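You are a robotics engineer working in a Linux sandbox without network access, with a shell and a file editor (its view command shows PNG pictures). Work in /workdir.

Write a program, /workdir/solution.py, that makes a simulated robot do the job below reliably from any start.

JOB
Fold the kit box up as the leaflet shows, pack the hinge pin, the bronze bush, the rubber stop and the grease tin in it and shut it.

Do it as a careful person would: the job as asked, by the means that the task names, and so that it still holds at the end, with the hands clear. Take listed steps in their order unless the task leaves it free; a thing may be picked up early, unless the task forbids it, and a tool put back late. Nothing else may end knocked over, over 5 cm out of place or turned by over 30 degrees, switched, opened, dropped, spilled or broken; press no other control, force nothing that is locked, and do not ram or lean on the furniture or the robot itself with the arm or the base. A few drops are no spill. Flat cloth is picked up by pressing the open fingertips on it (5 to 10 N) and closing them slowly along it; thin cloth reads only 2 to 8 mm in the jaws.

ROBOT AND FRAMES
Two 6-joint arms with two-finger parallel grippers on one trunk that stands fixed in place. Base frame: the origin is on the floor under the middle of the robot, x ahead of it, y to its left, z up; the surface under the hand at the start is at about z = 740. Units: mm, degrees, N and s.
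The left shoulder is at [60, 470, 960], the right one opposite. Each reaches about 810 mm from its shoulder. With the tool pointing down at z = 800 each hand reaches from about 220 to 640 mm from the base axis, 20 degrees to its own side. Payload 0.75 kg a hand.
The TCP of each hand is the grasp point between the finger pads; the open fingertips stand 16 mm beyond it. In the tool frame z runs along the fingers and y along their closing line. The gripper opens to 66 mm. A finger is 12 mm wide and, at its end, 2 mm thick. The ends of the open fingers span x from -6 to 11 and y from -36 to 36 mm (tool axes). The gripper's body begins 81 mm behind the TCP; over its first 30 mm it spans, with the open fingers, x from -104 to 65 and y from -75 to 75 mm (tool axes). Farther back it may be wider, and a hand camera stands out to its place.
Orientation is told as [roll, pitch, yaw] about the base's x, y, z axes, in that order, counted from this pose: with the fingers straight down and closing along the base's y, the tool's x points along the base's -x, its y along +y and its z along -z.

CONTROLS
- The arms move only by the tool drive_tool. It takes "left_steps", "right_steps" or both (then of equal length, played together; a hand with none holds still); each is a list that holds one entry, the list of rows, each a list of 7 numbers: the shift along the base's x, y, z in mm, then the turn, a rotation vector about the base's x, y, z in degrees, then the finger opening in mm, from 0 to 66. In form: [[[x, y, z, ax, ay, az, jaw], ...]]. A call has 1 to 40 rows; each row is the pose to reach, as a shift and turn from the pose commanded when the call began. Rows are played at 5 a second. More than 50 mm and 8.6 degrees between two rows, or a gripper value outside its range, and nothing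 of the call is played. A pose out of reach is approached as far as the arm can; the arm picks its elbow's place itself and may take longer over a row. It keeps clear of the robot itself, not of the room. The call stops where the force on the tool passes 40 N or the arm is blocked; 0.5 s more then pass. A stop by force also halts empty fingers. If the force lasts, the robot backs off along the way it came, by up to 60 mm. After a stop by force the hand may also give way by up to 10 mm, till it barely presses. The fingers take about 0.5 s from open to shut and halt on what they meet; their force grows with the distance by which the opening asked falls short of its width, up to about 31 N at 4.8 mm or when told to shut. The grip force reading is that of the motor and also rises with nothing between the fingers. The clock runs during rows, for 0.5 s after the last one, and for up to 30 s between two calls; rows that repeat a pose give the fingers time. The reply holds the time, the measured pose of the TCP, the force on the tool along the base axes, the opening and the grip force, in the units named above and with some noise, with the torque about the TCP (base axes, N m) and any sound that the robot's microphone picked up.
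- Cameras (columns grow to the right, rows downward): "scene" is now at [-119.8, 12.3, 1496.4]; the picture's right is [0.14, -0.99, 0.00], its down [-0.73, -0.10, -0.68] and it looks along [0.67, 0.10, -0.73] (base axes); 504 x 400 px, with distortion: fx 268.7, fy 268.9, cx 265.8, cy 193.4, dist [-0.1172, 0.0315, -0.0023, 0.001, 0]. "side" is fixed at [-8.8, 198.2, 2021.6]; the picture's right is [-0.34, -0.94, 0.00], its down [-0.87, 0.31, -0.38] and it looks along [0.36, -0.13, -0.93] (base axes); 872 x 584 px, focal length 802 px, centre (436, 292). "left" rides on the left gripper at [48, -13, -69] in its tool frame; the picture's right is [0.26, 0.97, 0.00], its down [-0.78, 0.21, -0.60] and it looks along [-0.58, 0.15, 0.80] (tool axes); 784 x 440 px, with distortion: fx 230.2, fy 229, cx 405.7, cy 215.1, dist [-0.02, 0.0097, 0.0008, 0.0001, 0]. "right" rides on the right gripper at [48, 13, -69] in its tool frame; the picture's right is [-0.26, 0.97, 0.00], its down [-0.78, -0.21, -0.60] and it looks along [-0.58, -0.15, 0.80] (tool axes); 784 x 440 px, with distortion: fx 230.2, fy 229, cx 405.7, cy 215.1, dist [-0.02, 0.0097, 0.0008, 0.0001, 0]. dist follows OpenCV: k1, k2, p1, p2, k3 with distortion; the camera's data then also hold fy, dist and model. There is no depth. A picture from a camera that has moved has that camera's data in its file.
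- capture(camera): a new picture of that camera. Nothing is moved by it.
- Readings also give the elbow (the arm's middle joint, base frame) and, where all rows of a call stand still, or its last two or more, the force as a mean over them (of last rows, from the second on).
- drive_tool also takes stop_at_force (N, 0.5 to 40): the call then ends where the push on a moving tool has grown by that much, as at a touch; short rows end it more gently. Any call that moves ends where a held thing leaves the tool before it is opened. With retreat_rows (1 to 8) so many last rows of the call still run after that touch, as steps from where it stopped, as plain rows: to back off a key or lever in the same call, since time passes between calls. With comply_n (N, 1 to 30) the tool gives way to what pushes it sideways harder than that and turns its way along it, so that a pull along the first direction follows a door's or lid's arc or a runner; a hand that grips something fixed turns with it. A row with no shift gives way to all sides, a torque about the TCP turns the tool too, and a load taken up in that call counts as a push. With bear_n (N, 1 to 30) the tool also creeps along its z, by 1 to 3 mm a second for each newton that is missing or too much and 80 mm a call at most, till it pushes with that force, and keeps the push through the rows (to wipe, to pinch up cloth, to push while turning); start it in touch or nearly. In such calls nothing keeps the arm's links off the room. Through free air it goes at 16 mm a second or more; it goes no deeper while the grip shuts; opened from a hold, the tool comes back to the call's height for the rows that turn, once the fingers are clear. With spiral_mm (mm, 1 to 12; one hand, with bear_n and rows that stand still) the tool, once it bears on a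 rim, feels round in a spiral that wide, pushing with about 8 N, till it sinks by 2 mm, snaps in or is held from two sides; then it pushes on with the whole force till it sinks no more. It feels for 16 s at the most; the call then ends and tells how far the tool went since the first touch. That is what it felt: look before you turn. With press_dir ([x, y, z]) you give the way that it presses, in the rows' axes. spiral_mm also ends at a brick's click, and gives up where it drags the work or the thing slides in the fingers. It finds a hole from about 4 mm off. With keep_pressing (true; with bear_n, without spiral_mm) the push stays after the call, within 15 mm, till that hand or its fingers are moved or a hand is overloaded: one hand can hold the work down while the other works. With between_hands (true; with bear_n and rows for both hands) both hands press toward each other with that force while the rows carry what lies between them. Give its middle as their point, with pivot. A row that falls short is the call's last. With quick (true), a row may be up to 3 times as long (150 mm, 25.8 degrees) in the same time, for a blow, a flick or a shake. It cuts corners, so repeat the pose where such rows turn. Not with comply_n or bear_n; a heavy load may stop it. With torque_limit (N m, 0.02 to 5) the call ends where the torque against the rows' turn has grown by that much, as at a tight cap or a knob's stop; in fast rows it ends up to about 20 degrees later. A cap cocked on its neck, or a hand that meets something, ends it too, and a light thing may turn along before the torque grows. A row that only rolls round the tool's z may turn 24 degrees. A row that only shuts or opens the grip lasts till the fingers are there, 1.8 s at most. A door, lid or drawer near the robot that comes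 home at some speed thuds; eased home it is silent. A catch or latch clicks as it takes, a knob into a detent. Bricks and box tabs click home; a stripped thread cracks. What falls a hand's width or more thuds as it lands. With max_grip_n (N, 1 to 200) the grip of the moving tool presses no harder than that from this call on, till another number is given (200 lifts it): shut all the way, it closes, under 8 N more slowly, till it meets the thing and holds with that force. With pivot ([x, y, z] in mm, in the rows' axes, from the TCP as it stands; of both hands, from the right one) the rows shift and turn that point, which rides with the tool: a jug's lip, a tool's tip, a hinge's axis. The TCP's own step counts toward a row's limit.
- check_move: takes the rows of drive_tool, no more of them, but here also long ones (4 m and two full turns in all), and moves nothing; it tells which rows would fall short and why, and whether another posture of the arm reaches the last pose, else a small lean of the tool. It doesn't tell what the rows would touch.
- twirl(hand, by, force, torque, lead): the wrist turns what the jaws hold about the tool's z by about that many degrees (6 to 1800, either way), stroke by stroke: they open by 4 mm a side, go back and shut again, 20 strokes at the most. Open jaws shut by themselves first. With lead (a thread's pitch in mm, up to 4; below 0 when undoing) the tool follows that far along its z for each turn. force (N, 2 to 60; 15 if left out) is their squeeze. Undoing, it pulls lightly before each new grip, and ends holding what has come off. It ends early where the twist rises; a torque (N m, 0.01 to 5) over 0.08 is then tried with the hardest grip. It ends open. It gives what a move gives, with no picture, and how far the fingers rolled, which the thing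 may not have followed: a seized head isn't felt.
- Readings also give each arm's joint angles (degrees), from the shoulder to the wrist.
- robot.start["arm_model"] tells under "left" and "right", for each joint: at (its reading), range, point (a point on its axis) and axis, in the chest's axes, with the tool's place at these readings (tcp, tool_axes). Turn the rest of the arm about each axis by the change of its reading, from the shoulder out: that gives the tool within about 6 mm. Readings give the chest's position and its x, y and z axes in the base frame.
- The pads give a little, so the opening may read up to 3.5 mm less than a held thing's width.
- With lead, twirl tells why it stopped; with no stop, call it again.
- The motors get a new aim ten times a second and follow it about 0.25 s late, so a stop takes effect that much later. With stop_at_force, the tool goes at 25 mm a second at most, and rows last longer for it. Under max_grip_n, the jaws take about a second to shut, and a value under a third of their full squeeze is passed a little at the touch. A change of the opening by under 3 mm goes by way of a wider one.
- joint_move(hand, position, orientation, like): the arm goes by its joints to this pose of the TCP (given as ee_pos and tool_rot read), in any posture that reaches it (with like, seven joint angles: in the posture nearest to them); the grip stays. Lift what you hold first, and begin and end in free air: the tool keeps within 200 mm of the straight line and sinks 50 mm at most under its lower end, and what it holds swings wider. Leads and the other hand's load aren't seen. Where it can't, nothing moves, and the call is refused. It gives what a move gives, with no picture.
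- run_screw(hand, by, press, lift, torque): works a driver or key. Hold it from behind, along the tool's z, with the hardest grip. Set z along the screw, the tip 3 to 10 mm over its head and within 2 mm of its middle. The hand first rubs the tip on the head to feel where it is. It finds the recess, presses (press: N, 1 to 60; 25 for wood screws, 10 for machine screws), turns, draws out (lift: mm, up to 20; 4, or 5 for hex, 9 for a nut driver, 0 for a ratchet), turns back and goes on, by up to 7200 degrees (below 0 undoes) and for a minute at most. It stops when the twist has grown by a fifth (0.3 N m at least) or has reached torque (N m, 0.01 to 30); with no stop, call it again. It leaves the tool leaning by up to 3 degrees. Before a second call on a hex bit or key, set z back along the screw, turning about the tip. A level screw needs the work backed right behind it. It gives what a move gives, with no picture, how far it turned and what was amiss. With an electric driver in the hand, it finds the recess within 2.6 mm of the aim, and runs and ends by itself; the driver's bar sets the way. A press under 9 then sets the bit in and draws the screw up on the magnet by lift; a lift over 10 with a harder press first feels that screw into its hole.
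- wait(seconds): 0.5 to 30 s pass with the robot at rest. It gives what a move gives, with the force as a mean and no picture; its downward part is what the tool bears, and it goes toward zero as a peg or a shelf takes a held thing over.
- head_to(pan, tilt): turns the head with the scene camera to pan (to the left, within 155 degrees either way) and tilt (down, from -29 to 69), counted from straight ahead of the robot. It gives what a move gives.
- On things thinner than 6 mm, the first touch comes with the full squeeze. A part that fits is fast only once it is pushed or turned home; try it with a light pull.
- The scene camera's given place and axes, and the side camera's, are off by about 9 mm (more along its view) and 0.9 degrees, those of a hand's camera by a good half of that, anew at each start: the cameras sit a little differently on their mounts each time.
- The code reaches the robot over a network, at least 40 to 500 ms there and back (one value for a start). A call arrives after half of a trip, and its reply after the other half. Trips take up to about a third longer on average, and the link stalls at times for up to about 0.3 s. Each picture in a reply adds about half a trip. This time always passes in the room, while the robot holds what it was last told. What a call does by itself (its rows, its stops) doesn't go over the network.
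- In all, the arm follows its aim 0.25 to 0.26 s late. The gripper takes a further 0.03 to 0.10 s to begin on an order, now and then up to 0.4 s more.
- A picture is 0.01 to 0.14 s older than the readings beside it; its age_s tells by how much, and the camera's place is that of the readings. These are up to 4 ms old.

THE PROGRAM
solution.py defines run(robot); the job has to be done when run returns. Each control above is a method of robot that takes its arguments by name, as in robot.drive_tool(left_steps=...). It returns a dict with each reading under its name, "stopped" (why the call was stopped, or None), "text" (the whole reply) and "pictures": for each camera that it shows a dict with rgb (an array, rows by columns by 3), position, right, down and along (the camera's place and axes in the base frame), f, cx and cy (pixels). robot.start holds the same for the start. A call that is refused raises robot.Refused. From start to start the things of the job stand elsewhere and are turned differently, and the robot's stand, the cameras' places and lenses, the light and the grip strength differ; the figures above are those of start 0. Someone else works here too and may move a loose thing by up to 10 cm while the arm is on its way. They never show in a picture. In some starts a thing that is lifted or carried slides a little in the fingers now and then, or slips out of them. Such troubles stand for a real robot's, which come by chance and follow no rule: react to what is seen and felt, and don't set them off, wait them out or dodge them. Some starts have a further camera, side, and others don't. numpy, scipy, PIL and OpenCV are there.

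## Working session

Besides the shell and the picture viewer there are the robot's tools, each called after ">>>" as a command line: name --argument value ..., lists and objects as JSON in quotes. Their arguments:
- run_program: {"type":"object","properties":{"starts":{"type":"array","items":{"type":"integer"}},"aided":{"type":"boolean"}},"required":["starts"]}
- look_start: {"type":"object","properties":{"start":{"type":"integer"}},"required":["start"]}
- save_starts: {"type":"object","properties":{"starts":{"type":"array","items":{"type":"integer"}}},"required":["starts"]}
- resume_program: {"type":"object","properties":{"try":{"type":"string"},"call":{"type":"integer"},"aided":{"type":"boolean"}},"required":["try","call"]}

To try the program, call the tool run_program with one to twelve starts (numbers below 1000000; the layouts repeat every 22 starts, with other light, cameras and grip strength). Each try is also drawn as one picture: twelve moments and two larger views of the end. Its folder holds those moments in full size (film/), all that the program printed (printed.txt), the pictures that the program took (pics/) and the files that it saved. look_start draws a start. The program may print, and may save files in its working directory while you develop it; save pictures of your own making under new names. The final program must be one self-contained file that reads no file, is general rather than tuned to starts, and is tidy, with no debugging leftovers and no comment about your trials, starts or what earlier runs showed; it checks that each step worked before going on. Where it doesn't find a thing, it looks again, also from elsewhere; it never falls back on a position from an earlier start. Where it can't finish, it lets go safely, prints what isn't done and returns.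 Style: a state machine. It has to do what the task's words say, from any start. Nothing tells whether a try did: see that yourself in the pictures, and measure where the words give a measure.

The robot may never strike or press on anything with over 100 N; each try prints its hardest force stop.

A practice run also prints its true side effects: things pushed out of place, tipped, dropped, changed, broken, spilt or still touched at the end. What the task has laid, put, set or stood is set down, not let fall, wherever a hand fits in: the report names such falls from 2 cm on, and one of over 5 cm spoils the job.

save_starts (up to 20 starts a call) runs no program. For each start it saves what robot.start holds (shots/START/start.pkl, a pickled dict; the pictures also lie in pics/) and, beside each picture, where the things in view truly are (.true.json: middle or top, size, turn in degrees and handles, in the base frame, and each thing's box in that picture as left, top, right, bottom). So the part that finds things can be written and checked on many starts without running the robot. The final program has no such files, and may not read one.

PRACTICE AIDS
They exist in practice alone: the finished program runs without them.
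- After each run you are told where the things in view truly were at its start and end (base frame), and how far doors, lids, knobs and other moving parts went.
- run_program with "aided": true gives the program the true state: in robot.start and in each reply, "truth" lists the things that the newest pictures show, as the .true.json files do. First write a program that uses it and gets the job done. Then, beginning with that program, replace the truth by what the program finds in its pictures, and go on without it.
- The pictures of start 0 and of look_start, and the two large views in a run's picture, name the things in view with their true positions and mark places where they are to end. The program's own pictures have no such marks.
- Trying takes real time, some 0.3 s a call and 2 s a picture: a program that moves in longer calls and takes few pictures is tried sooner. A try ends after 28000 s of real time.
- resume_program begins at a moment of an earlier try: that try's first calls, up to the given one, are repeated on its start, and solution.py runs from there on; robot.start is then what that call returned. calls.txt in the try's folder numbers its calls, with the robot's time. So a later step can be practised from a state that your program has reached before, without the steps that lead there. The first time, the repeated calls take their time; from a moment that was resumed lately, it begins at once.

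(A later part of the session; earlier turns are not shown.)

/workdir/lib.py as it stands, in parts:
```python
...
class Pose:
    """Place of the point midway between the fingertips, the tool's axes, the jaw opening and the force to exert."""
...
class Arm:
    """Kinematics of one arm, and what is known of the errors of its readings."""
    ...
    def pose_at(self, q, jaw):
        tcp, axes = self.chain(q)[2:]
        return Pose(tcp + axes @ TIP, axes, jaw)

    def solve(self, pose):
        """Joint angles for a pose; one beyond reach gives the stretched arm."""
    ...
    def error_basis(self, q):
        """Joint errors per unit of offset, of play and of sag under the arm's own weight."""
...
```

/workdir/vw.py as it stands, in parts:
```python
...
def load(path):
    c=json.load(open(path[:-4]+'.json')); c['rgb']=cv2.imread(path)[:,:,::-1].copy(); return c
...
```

```bash
cd /workdir && cat > exp/k2.py <<'E'
import sys; sys.path.insert(0,'.')
from lib import *
from scipy.optimize import least_squares
np.set_printoptions(precision=2)
run=sys.argv[1]
st=pickle.load(open('shots/13/start.pkl','rb'))
calls=pickle.load(open(run+'/calls.pkl','rb'))
img=np.full((600,1500,3),255,np.uint8)
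for row,name in enumerate(('left','right')):
    a=Arm(name,st); G=[];Q=[];P=[];S=[];D_=[];prev=None
    for c in calls:
        c=c[name]
        if prev is not None and a.pose_at(c['q'],0).tip[2]>775 and np.abs(c['aim']-prev['aim']).max()>3:
            G.append(np.diag(a.error_basis(c['q'])[:,12:])); Q.append(c['q']); P.append(c['P']); S.append(c['s']); D_.append(c['aim']-prev['aim'])
        prev=c
    G,Q,S,D_=map(np.array,(G,Q,S,D_))
    def D(x): return np.array([a.solve(Pose(t+x[:3],A,0)) for t,A in P])-Q
    def res(x,show=False):
        d=D(x); out=[]
        for j in range(6):
            A=np.c_[S[:,j],G[:,j]+1e-9]; k=np.linalg.lstsq(A,d[:,j],rcond=1e-4)[0]; out.append(A@k-d[:,j])
            if show:
                print(name,j+1,'fric',k[0].round(2),'sag/Nm',k[1].round(3),'res deg',out[-1].std().round(2),'G',G[:,j].min().round(2),G[:,j].max().round(2))
                gx=G[:,j] if j else Q[:,0]
                for g,y,s in zip(gx,d[:,j],S[:,j]): cv2.circle(img,(int(j*250+20+210*(g-gx.min())/np.ptp(gx)),int(row*300+100-y*70)),3,(255,0,0) if s>.9 else (0,0,255) if s<-.9 else (0,150,0),-1)
                for y in(-2,-1,0,1): cv2.line(img,(j*250+10,row*300+100-y*70),(j*250+240,row*300+100-y*70),(0,0,0) if y==0 else (200,200,200))
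        return np.r_[np.concatenate(out),x*0.05]
    x=least_squares(res,np.zeros(3)).x; print(len(Q),x); res(x,True)
cv2.imwrite('pics/v.png',img)
E
python3 exp/k2.py runs/016_start13
```

```text
23 [ 1.77 -0.51  1.72]
left 1 fric 0.24 sag/Nm -0.0 res deg 0.13 G 0.0 0.0
left 2 fric 0.71 sag/Nm -0.103 res deg 0.2 G 3.92 10.46
left 3 fric 0.51 sag/Nm -0.234 res deg 0.35 G 3.3 4.29
left 4 fric 0.12 sag/Nm -0.599 res deg 0.22 G -0.55 0.48
left 5 fric 0.06 sag/Nm -0.095 res deg 0.29 G -0.33 0.55
left 6 fric 0.32 sag/Nm 4.417 res deg 0.22 G -0.09 0.08
31 [ 0.07 -0.37 -0.39]
right 1 fric 0.39 sag/Nm -0.0 res deg 0.45 G 0.0 0.0
right 2 fric 0.73 sag/Nm -0.158 res deg 0.2 G 3.93 9.95
right 3 fric 0.44 sag/Nm -0.121 res deg 0.36 G 3.19 4.14
right 4 fric 0.19 sag/Nm -0.276 res deg 0.24 G -0.61 0.38
right 5 fric 0.02 sag/Nm -0.131 res deg 0.25 G -0.31 0.52
right 6 fric 0.25 sag/Nm 1.627 res deg 0.27 G -0.08 0.09
```

View /workdir/pics/v.png

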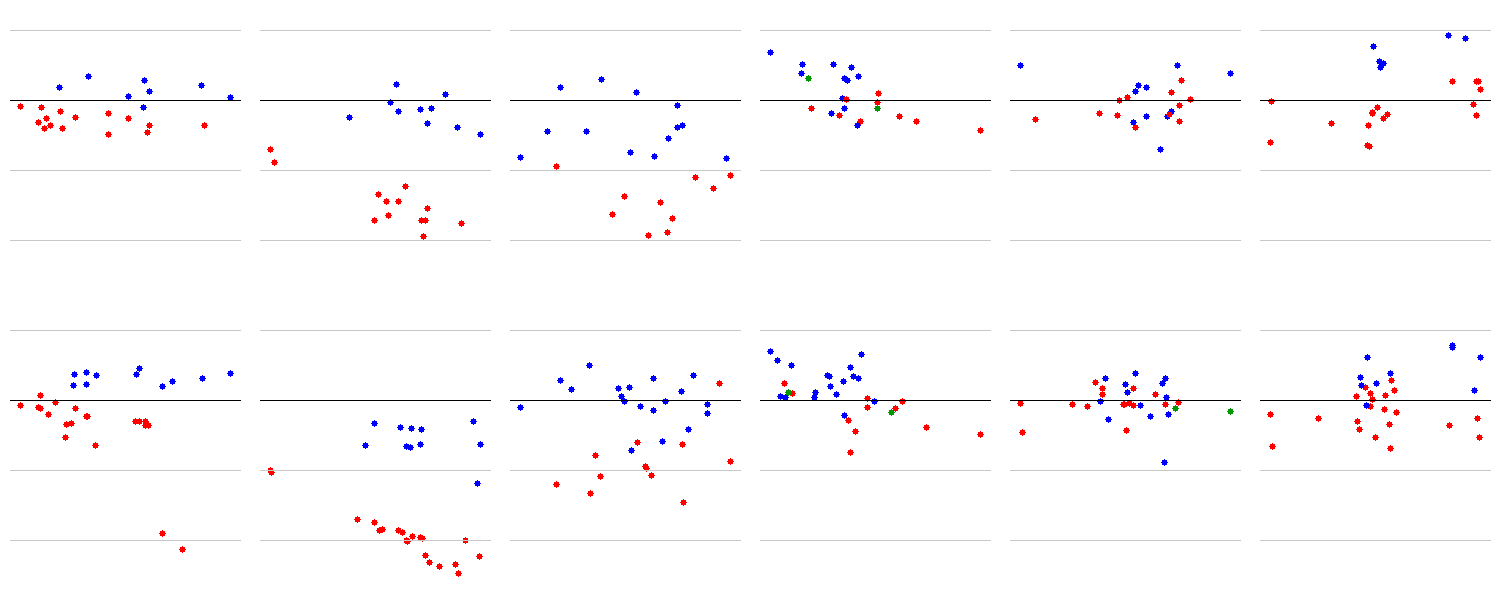

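```bash
cd /workdir; ls; wc -l src/*.py exp/dev.py exp/e9.py; cat build.sh nt.sh
```

```text
__pycache__
build.sh
exp
lib.py
nt.sh
pics
runs
shots
solution.py
src
start0
vw.py
   47 src/00_head.py
  220 src/10_arm.py
  165 src/20_card.py
   47 src/25_room.py
  229 src/30_sight.py
   70 src/35_moves.py
  180 src/40_job.py
   98 exp/dev.py
   28 exp/e9.py
 1084 total
#!/bin/bash
# ./build.sh exp/eN.py [runs/NNN_startS mark] : practice build (optionally to resume at a mark);  lib.py is for offline use
cd /workdir
(cat src/*.py exp/dev.py; echo "OFFLINE=True") > lib.py
[ -n "$1" ] && cat src/*.py exp/dev.py $1 > solution.py
[ -n "$2" ] && python3 - "$2" "$3" <<'P'
import sys,pickle,base64
n,s=pickle.load(open(sys.argv[1]+'/marks.pkl','rb'))[sys.argv[2]]
open('solution.py','a').write(f"\nRESUME={base64.b64encode(pickle.dumps((sys.argv[2],n,s)))!r}\n"); print('resume at call',n)
P
python3 -m py_compile solution.py
#!/bin/bash
cd /workdir; n=$(ls runs | tail -1 | cut -c1-3); for d in runs/${n}_*; do echo == $d; grep -vE "^(cal|left \[|right \[|\[[0-9], [0-9]\])" $d/notes.txt; done
```

```bash
cd /workdir; cat src/00_head.py src/10_arm.py src/20_card.py
```

```text
"""Folds the kit box as its leaflet shows, packs the four parts and shuts the lid."""
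import cv2
import numpy as np
from scipy.ndimage import map_coordinates
from scipy.spatial.distance import cdist
from scipy.spatial.transform import Rotation

TABLE = 740.0
UP = np.array([0.0, 0.0, 1.0])
RAD = np.pi / 180


class Trouble(Exception):
    """A step of the job could not be done."""


def vec(*values):
    return np.array(values, float)


def unit(v):
    return np.asarray(v, float) / np.linalg.norm(v, axis=-1, keepdims=True)


def sin(degrees):
    return np.sin(degrees * RAD)


def cos(degrees):
    return np.cos(degrees * RAD)


def turn(rotvec):
    """Rotation matrix of a rotation vector in degrees."""
    return cv2.Rodrigues(np.asarray(rotvec, float) * RAD)[0]


def rotvec(matrix):
    return Rotation.from_matrix(matrix).as_rotvec(degrees=True)


def wrap(degrees, period=360):
    return (degrees + period / 2) % period - period / 2


def sample(image, pixels):
    return map_coordinates(image, [pixels[..., 1], pixels[..., 0]], order=1, mode="nearest")


# ---------------------------------------------------------------- arms

TIP = vec(4.1, 0, 16)
UPPER_ARM, FOREARM, HAND_LENGTH = np.hypot(59.55, 300), 300.0, 199.7
LINKS = np.array([[0, 0, 0], [59.55, 0, 300], [200, 0, 0], [100, 0, 0], [105, 0, 0], [94.7, 0, 0]])
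FLANGE = np.array([[0, 0, 1], [0, 1, 0], [-1, 0, 0.0]])
DOWNWARD = np.diag([-1.0, 1, -1])
JOINT_RANGE = np.array([[-175, -104, 2, -175, -105, -175], [175, 70, 178, 175, 126, 175.0]])
FRICTION = vec(0.2, 0.75, 0.45, 0.3, 0.25, 0.5)
STIFFNESS = vec(45, 250, 240, 40, 40, 20) * 1000 * RAD


class Pose:
    """Place of the point midway between the fingertips, the tool's axes, the jaw opening and the force to exert."""

    def __init__(self, tip, axes, jaw, push=(0, 0, 0)):
        self.tip, self.axes, self.jaw, self.push = np.asarray(tip, float), axes, float(jaw), np.asarray(push, float)

    @property
    def tcp(self):
        return self.tip - self.axes @ TIP

    def shifted(self, by):
        return Pose(self.tip + by, self.axes, self.jaw, self.push)

    def with_jaw(self, jaw):
        return Pose(self.tip, self.axes, jaw, self.push)

    def pushing(self, push=(0, 0, 0)):
        return Pose(self.tip, self.axes, self.jaw, push)

    def toward(self, other, part):
        swing = rotvec(other.axes @ self.axes.T)
        return Pose(self.tip + part * (other.tip - self.tip), turn(swing * part) @ self.axes,
                    self.jaw + part * (other.jaw - self.jaw), self.push + part * (other.push - self.push))


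def tool_axes(along, camera_side):
    """Tool axes with the fingers pointing `along` and the hand camera toward `camera_side`."""
    z = unit(along)
    y = unit(np.cross(z, camera_side))
    return np.stack([np.cross(y, z), y, z], 1)


class Arm:
    """Kinematics of one arm, and what is known of the errors of its readings."""

    def __init__(self, name, reply):
        self.name, self.side = name, 1 if name == "left" else -1
        self.shoulder = vec(60, 470 * self.side, 960)
        self.errors = np.zeros(18)
        self.mount_error = np.zeros(6)
        self.friction = FRICTION.copy()
        self.sliding = np.zeros(6)
        self.lag = np.zeros(6)
        self.read(reply)
        self.aim = self.joints.copy()
        self.command = self.pose_at(self.joints, self.opening)
        picture, pose = reply["pictures"][name], self.command
        self.command = Pose(pose.tcp + 8 * UP + DOWNWARD @ TIP, DOWNWARD, pose.jaw)
        self.goal = pose
        self.mount = (pose.axes.T @ (picture["position"] - pose.tcp),
                      pose.axes.T @ np.stack([picture[k] for k in ("right", "down", "along")], 1))

    def read(self, reply):
        axes = Rotation.from_euler("xyz", reply[self.name + "_tool_rot"], degrees=True).as_matrix() * vec(-1, 1, -1)
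        self.joints = self.solve(Pose(reply[self.name + "_ee_pos"] + axes @ TIP, axes, 0))
        self.opening = reply[self.name + "_opening"]
        self.force = np.array(reply.get(self.name + "_mean force", reply[self.name + "_ft_force"]))

    def chain(self, q):
        """Points on and directions of the joint axes, then the TCP and the tool's axes."""
        s = self.side
        local = np.array([[0, 0, -s], [0, 1, 0], [0, 1, 0], [-s, 0, 0], [0, 1, 0], [-s, 0, 0.0]])
        frame, at, points, axes = np.eye(3), self.shoulder, [], []
        for axis, angle, link in zip(local, q - vec(0, 0, 90, 0, 0, 0), LINKS):
            points.append(at)
            axes.append(frame @ axis)
            frame = frame @ turn(axis * angle)
            at = at + frame @ link
        return np.array(points), np.array(axes), at, frame @ FLANGE

    def pose_at(self, q, jaw):
        tcp, axes = self.chain(q)[2:]
        return Pose(tcp + axes @ TIP, axes, jaw)

    def solve(self, pose):
        """Joint angles for a pose; one beyond reach gives the stretched arm."""
        wrist = pose.tcp - HAND_LENGTH * pose.axes[:, 2] - self.shoulder
        span = np.linalg.norm(wrist)
        heading = np.arctan2(wrist[1], wrist[0]) / RAD
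        at_shoulder = np.arccos(min(1, (UPPER_ARM ** 2 + span ** 2 - FOREARM ** 2) / (2 * UPPER_ARM * span)))
        at_elbow = np.arccos(max(-1, (UPPER_ARM ** 2 + FOREARM ** 2 - span ** 2) / (2 * UPPER_ARM * FOREARM)))
        crook = np.arctan2(300, 59.55)
        lift = (crook - np.arcsin(wrist[2] / span) - at_shoulder) / RAD
        bend = 270 - (crook + at_elbow) / RAD
        m = (turn(UP * heading) @ turn([0, lift + bend - 90, 0])).T @ pose.axes @ FLANGE.T
        return vec(-self.side * heading, lift, bend, -self.side * np.arctan2(m[1, 0], -m[2, 0]) / RAD,
                   np.arccos(np.clip(m[0, 0], -1, 1)) / RAD, -self.side * np.arctan2(m[0, 1], m[0, 2]) / RAD)

    def room(self, pose):
        """Degrees to spare at the tightest joint, counting a stretched elbow and a straight wrist."""
        q = self.solve(pose)
        return min((q - JOINT_RANGE[0]).min(), (JOINT_RANGE[1] - q).min(), (q[2] - 18) / 2, q[4] - 8)

    def error_basis(self, q):
        """Joint errors per unit of offset, of play and of sag under the arm's own weight."""
        points, axes, tcp, tool = self.chain(q)
        hand = points[4] + 0.45 * (tcp - points[4]) - 15 * tool[:, 0]
        torque = np.zeros(6)
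        for joints, mass, centre in ((2, 0.8, points[1:3].mean(0)), (4, 0.75, points[[2, 4]].mean(0)), (6, 1.0, hand)):
            moment = np.cross(centre - points[:joints], -0.00981 * mass * UP)
            torque[:joints] += (axes[:joints] * moment).sum(1)
        return np.hstack([np.eye(6), np.diag(np.tanh(torque / 0.08)), np.diag(torque)])

    def true_joints(self, q):
        return q + self.error_basis(q) @ self.errors

    @property
    def pose(self):
        """Where the hand truly is."""
        return self.pose_at(self.true_joints(self.joints), self.opening)

    def command_for(self, pose):
        """The pose to ask for next, so that the hand truly comes to `pose`."""
        q = self.solve(pose)
        points, axes = self.chain(q)[:2]
        q = q - self.error_basis(q - self.errors[:6]) @ self.errors + np.cross(axes, pose.tip - points) @ pose.push / STIFFNESS
        self.sliding = np.clip(self.sliding + (q - self.aim) / 0.25, -1, 1)
        self.aim, self.goal = q, pose
        asked = self.pose_at(q + self.friction * self.sliding, pose.jaw)
        return Pose(asked.tip + self.lag[:3], asked.axes @ turn(self.lag[3:]), pose.jaw)

    def miss(self):
        """Shift (base axes) and turn (tool axes) from where the hand is to where it was sent."""
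        goal, pose = self.goal, self.pose
        return np.r_[goal.tip - pose.tip, rotvec(pose.axes.T @ goal.axes)]


class Body:
    """Moves the two arms along lists of true poses."""

    def __init__(self, robot):
        self.robot = robot
        self.left, self.right = Arm("left", robot.start), Arm("right", robot.start)
        self.arms = (self.left, self.right)
        self.heard = ""

    def take(self, reply):
        for arm in self.arms:
            arm.read(reply)
        self.heard += reply["text"]
        SPY.calls.append({a.name: dict(n=SPY.n, t=reply["t"], q=a.joints, aim=a.aim, cmd=a.solve(a.command), s=a.sliding, F=a.force, T=reply[a.name + '_ft_torque'], P=(a.command.tip, a.command.axes), lag=a.lag.copy(), jaw=a.opening) for a in self.arms})  # DEV

    def play(self, tracks, **options):
        """Plays one pose a row for each arm in `tracks`; tells whether all rows were played."""
        length = max(map(len, tracks.values()))
        rows = {arm: [] for arm in tracks}
        for i in range(length):
            last = {arm: rows[arm][-1] if rows[arm] else arm.command for arm in tracks}
            ahead = {arm: arm.command_for(track[min(i, len(track) - 1)]) for arm, track in tracks.items()}
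            parts = max(steps_between(last[arm], ahead[arm], 45, 8.4) for arm in tracks)
            for arm in tracks:
                rows[arm] += [last[arm].toward(ahead[arm], k / parts) for k in range(1, parts + 1)]
        for first in range(0, max(map(len, rows.values())), 40):
            steps = {}
            for arm in tracks:
                chunk, base = rows[arm][first:first + 40], arm.command
                steps[arm.name + "_steps"] = [[np.r_[p.tcp - base.tcp, rotvec(p.axes @ base.axes.T),
                                                     np.clip(p.jaw, 0, 66)].round(3).tolist() for p in chunk]]
                arm.command = chunk[-1]
            reply = self.robot.drive_tool(**steps, **options)
            self.take(reply)
            if reply["stopped"] or "out of reach" in reply["text"]:
                for arm in tracks:
                    arm.aim, arm.sliding, arm.lag = arm.joints.copy(), np.zeros(6), np.zeros(6)
                    arm.command = arm.pose_at(arm.joints, arm.goal.jaw)
                    arm.goal = arm.pose.with_jaw(arm.goal.jaw)
                return False
        return True

    def move(self, arm, poses, step=20, rest=1, **options):
        """Goes through the poses in straight lines, `step` mm a row."""
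        return self.play({arm: straight(arm.goal, poses, step) + [poses[-1]] * rest}, **options)

    def settle(self, arm, within=1.5, tries=3):
        """In free air: makes up for what the hand fell short of its goal."""
        for _ in range(tries):
            miss = arm.miss()
            if np.linalg.norm(miss[:3]) < within:
                break
            arm.lag += np.clip(miss, -12, 12) * vec(0.9, 0.9, 0.9, 0.5, 0.5, 0.5)
            self.play({arm: [arm.goal] * 2})


def steps_between(a, b, step, swing=7.5):
    return max(1, int(np.ceil(np.linalg.norm(b.tip - a.tip) / step)),
               int(np.ceil(np.linalg.norm(rotvec(b.axes @ a.axes.T)) / swing)))


def straight(start, poses, step):
    track = []
    for a, b in zip([start] + poses, poses):
        count = steps_between(a, b, step)
        track += [a.toward(b, k / count) for k in range(1, count + 1)]
    return track


def swung(arm, start, end, step=35):
    """A track with the fingertips on a straight line and the wrist turning the way its joints allow."""
    first, last = arm.solve(start), arm.solve(end)
    count = max(steps_between(start, end, step, 6.5), int(np.ceil(np.abs(last - first).max() / 9)))
    track = []
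    for part in np.arange(1, count + 1) / count:
        pose = arm.pose_at(first + part * (last - first), end.jaw)
        level = start.tip[2] + part * (end.tip[2] - start.tip[2])
        track.append(pose.shifted(UP * max(0, level - pose.tip[2])))
    return track


# ---------------------------------------------------------------- the card

HALF = 1.5


def mirrored(half):
    return half + [(-u, v) for u, v in half[::-1]]


def panel_table():
    """Name: (parent, a point of the crease, way from the crease into the panel, outline).

    Flat-card coordinates: u away from the robot, v toward the lid, from the floor's middle."""
    table = {
        "floor": (None, (0, 0), (0, 1), mirrored([(91.5, -76.5), (91.5, 76.5)])),
        "front": ("floor", (0, -76.5), (0, -1), mirrored([(93, -125.5), (93, -76.5)])),
        "rim": ("front", (0, -125.5), (0, -1), mirrored([(89, -132.5), (89, -125.5)])),
        "inner": ("rim", (0, -132.5), (0, -1), mirrored([(86.5, -178), (89, -132.5)])),
        "back": ("floor", (0, 76.5), (0, 1), mirrored([(91.5, 76.5), (91.5, 125.5)])),
        "lid": ("back", (0, 125.5), (0, 1), mirrored([(88, 125.5), (88, 268.5)])),
        "flap": ("lid", (0, 268.5), (0, 1), mirrored([(83, 268.5), (71, 308.5)])),
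    }
    for name, s in (("near", -1), ("far", 1)):
        for part, parent, crease, way, outline in (
                ("side", "floor", (91.5, 0), (1, 0), [(91.5, -73), (141, -73), (141, 73), (91.5, 73)]),
                ("front ear", name + " side", (117, -73), (0, -1),
                 [(95, -133), (129.5, -133), (139.5, -114), (139.5, -73), (95, -73)]),
                ("back ear", name + " side", (117, 73), (0, 1),
                 [(95, 73), (139.5, 73), (139.5, 110), (129.5, 129), (95, 129)]),
                ("wing", "lid", (87, 197), (1, 0),
                 [(87, 131.3), (100, 135.3), (110, 144.5), (119, 158.5), (128.3, 176), (128.3, 246.3), (87, 261.3)])):
            table[f"{name} {part}"] = (parent, (s * crease[0], crease[1]), (s * way[0], way[1]),
                                       [(s * u, v) for u, v in outline][::s])
    return table


class Panel:
    """One stiff piece of the card, with points along its cut edges."""

    def __init__(self, name, parent, crease, way, outline):
        self.name, self.parent = name, parent
        self.crease, self.way = vec(*crease, 0), vec(*way, 0)
        self.axis = np.cross(self.way, UP)
        self.corners = np.array([(u, v, 0.0) for u, v in outline])
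        self.sides = np.roll(self.corners, -1, 0) - self.corners
        self.normals = np.cross(unit(self.sides), UP)
        self.depth, self.width = np.ptp(self.corners @ self.way), np.ptp(self.corners @ self.axis)

    def covers(self, points, margin=0.0):
        return (points @ self.normals.T - (self.corners * self.normals).sum(1)).max(-1) < margin

    def border(self, spacing):
        points, normals = [], []
        for corner, side, normal in zip(self.corners, self.sides, self.normals):
            length = np.linalg.norm(side)
            for along in np.arange(3, length - 2, spacing):
                points.append(corner + side * along / length)
                normals.append(normal)
        points, normals = np.array(points), np.array(normals)
        if self.name == "inner":
            points[(normals[:, 1] < -0.9) & (np.abs(np.abs(points[:, 0]) - 50.5) < 17), 1] -= 3
        return points, normals


PANELS = {name: Panel(name, *row) for name, row in panel_table().items()}
CREASES = [name for name in PANELS if name != "floor"]


def card_edges(spacing=4):
    """Points on all panel borders: their panel, place, outward normal and whether they lie on a crease."""
    owner, points, normals, creased = [], [], [], []
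    for index, panel in enumerate(PANELS.values()):
        at, out = panel.border(spacing)
        shared = np.zeros(len(at), bool)
        for child in PANELS.values():
            if child.parent == panel.name:
                shared |= child.covers(at + 0.5 * out)
        at, out = at[~shared], out[~shared]
        owner += [index] * len(at)
        points.append(at)
        normals.append(out)
        creased.append((out @ panel.way < -0.99) & (panel.parent is not None))
    return np.array(owner), np.vstack(points), np.vstack(normals), np.concatenate(creased)


EDGE_OWNER, EDGE_POINTS, EDGE_NORMALS, EDGE_CREASED = card_edges()


class Card:
    """Where the card lies and how far each crease is folded; `hand` is -1 with the lid to the right."""

    def __init__(self, x, y, yaw, hand):
        self.state = np.r_[x, y, yaw, np.zeros(len(CREASES))]
        self.hand = hand

    def __getitem__(self, crease):
        return self.state[3 + CREASES.index(crease)]

    def __setitem__(self, crease, angle):
        self.state[3 + CREASES.index(crease)] = angle

    def folded(self, angles=()):
        """A copy with some creases at other angles."""
        other = Card(0, 0, 0, self.hand)
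        other.state = self.state.copy()
        for crease, angle in dict(angles).items():
            other[crease] = angle
        return other

    @property
    def axes(self):
        return turn(UP * self.state[2]) * vec(1, self.hand, 1)

    def at(self, u, v, height):
        """Base-frame place of a point given from the floor's middle and above the table."""
        return vec(*self.state[:2], TABLE) + self.axes @ vec(u, v, height)

    def frames(self):
        """For each panel the (matrix, shift) that takes its flat coordinates to the base frame."""
        frames = {"floor": (self.axes, self.at(0, 0, HALF))}
        for name, angle in zip(CREASES, self.state[3:]):
            panel = PANELS[name]
            matrix, shift = frames[panel.parent]
            fold = turn(panel.axis * angle)
            frames[name] = (matrix @ fold, shift + matrix @ (panel.crease - fold @ panel.crease))
        return frames

    def point(self, name, u, v, lift=0.0):
        matrix, shift = self.frames()[name]
        return matrix @ vec(u, v, lift) + shift

    def edges(self):
        """Edge points, their outward normals and their panels' face normals in the base frame."""
        matrices, shifts = (np.array(x)[EDGE_OWNER] for x in zip(*self.frames().values()))
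        return (np.einsum("nij,nj->ni", matrices, EDGE_POINTS) + shifts,
                np.einsum("nij,nj->ni", matrices, EDGE_NORMALS), matrices[:, :, 2])

    def hits(self, eye, points, margin=0.0):
        """Per panel and point: how far beyond the point the sight line meets that panel (inf if not)."""
        rays = points - eye
        distance = np.linalg.norm(rays, axis=1)
        beyond = []
        for name, (matrix, shift) in self.frames().items():
            origin, way = (eye - shift) @ matrix, rays @ matrix
            reach = -origin[2] / (way[:, 2] + 1e-9)
            met = PANELS[name].covers(origin + reach[:, None] * way, margin) & (reach > 0)
            beyond.append(np.where(met, (reach - 1) * distance, np.inf))
        return np.array(beyond)

    def motions(self, points, owner):
        """How the points move per unit of each state variable."""
        moves = np.zeros((len(self.state), len(points), 3))
        moves[0, :, 0] = moves[1, :, 1] = 1
        moves[2] = np.cross(UP, points - self.at(0, 0, 0)) * RAD
        frames = self.frames()
        for index, name in enumerate(PANELS):
            mine = owner == index
            while name != "floor":
                panel, (matrix, shift) = PANELS[name], frames[name]
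                moves[3 + CREASES.index(name), mine] = self.hand * RAD * np.cross(
                    matrix @ panel.axis, points[mine] - matrix @ panel.crease - shift)
                name = panel.parent
        return moves
```

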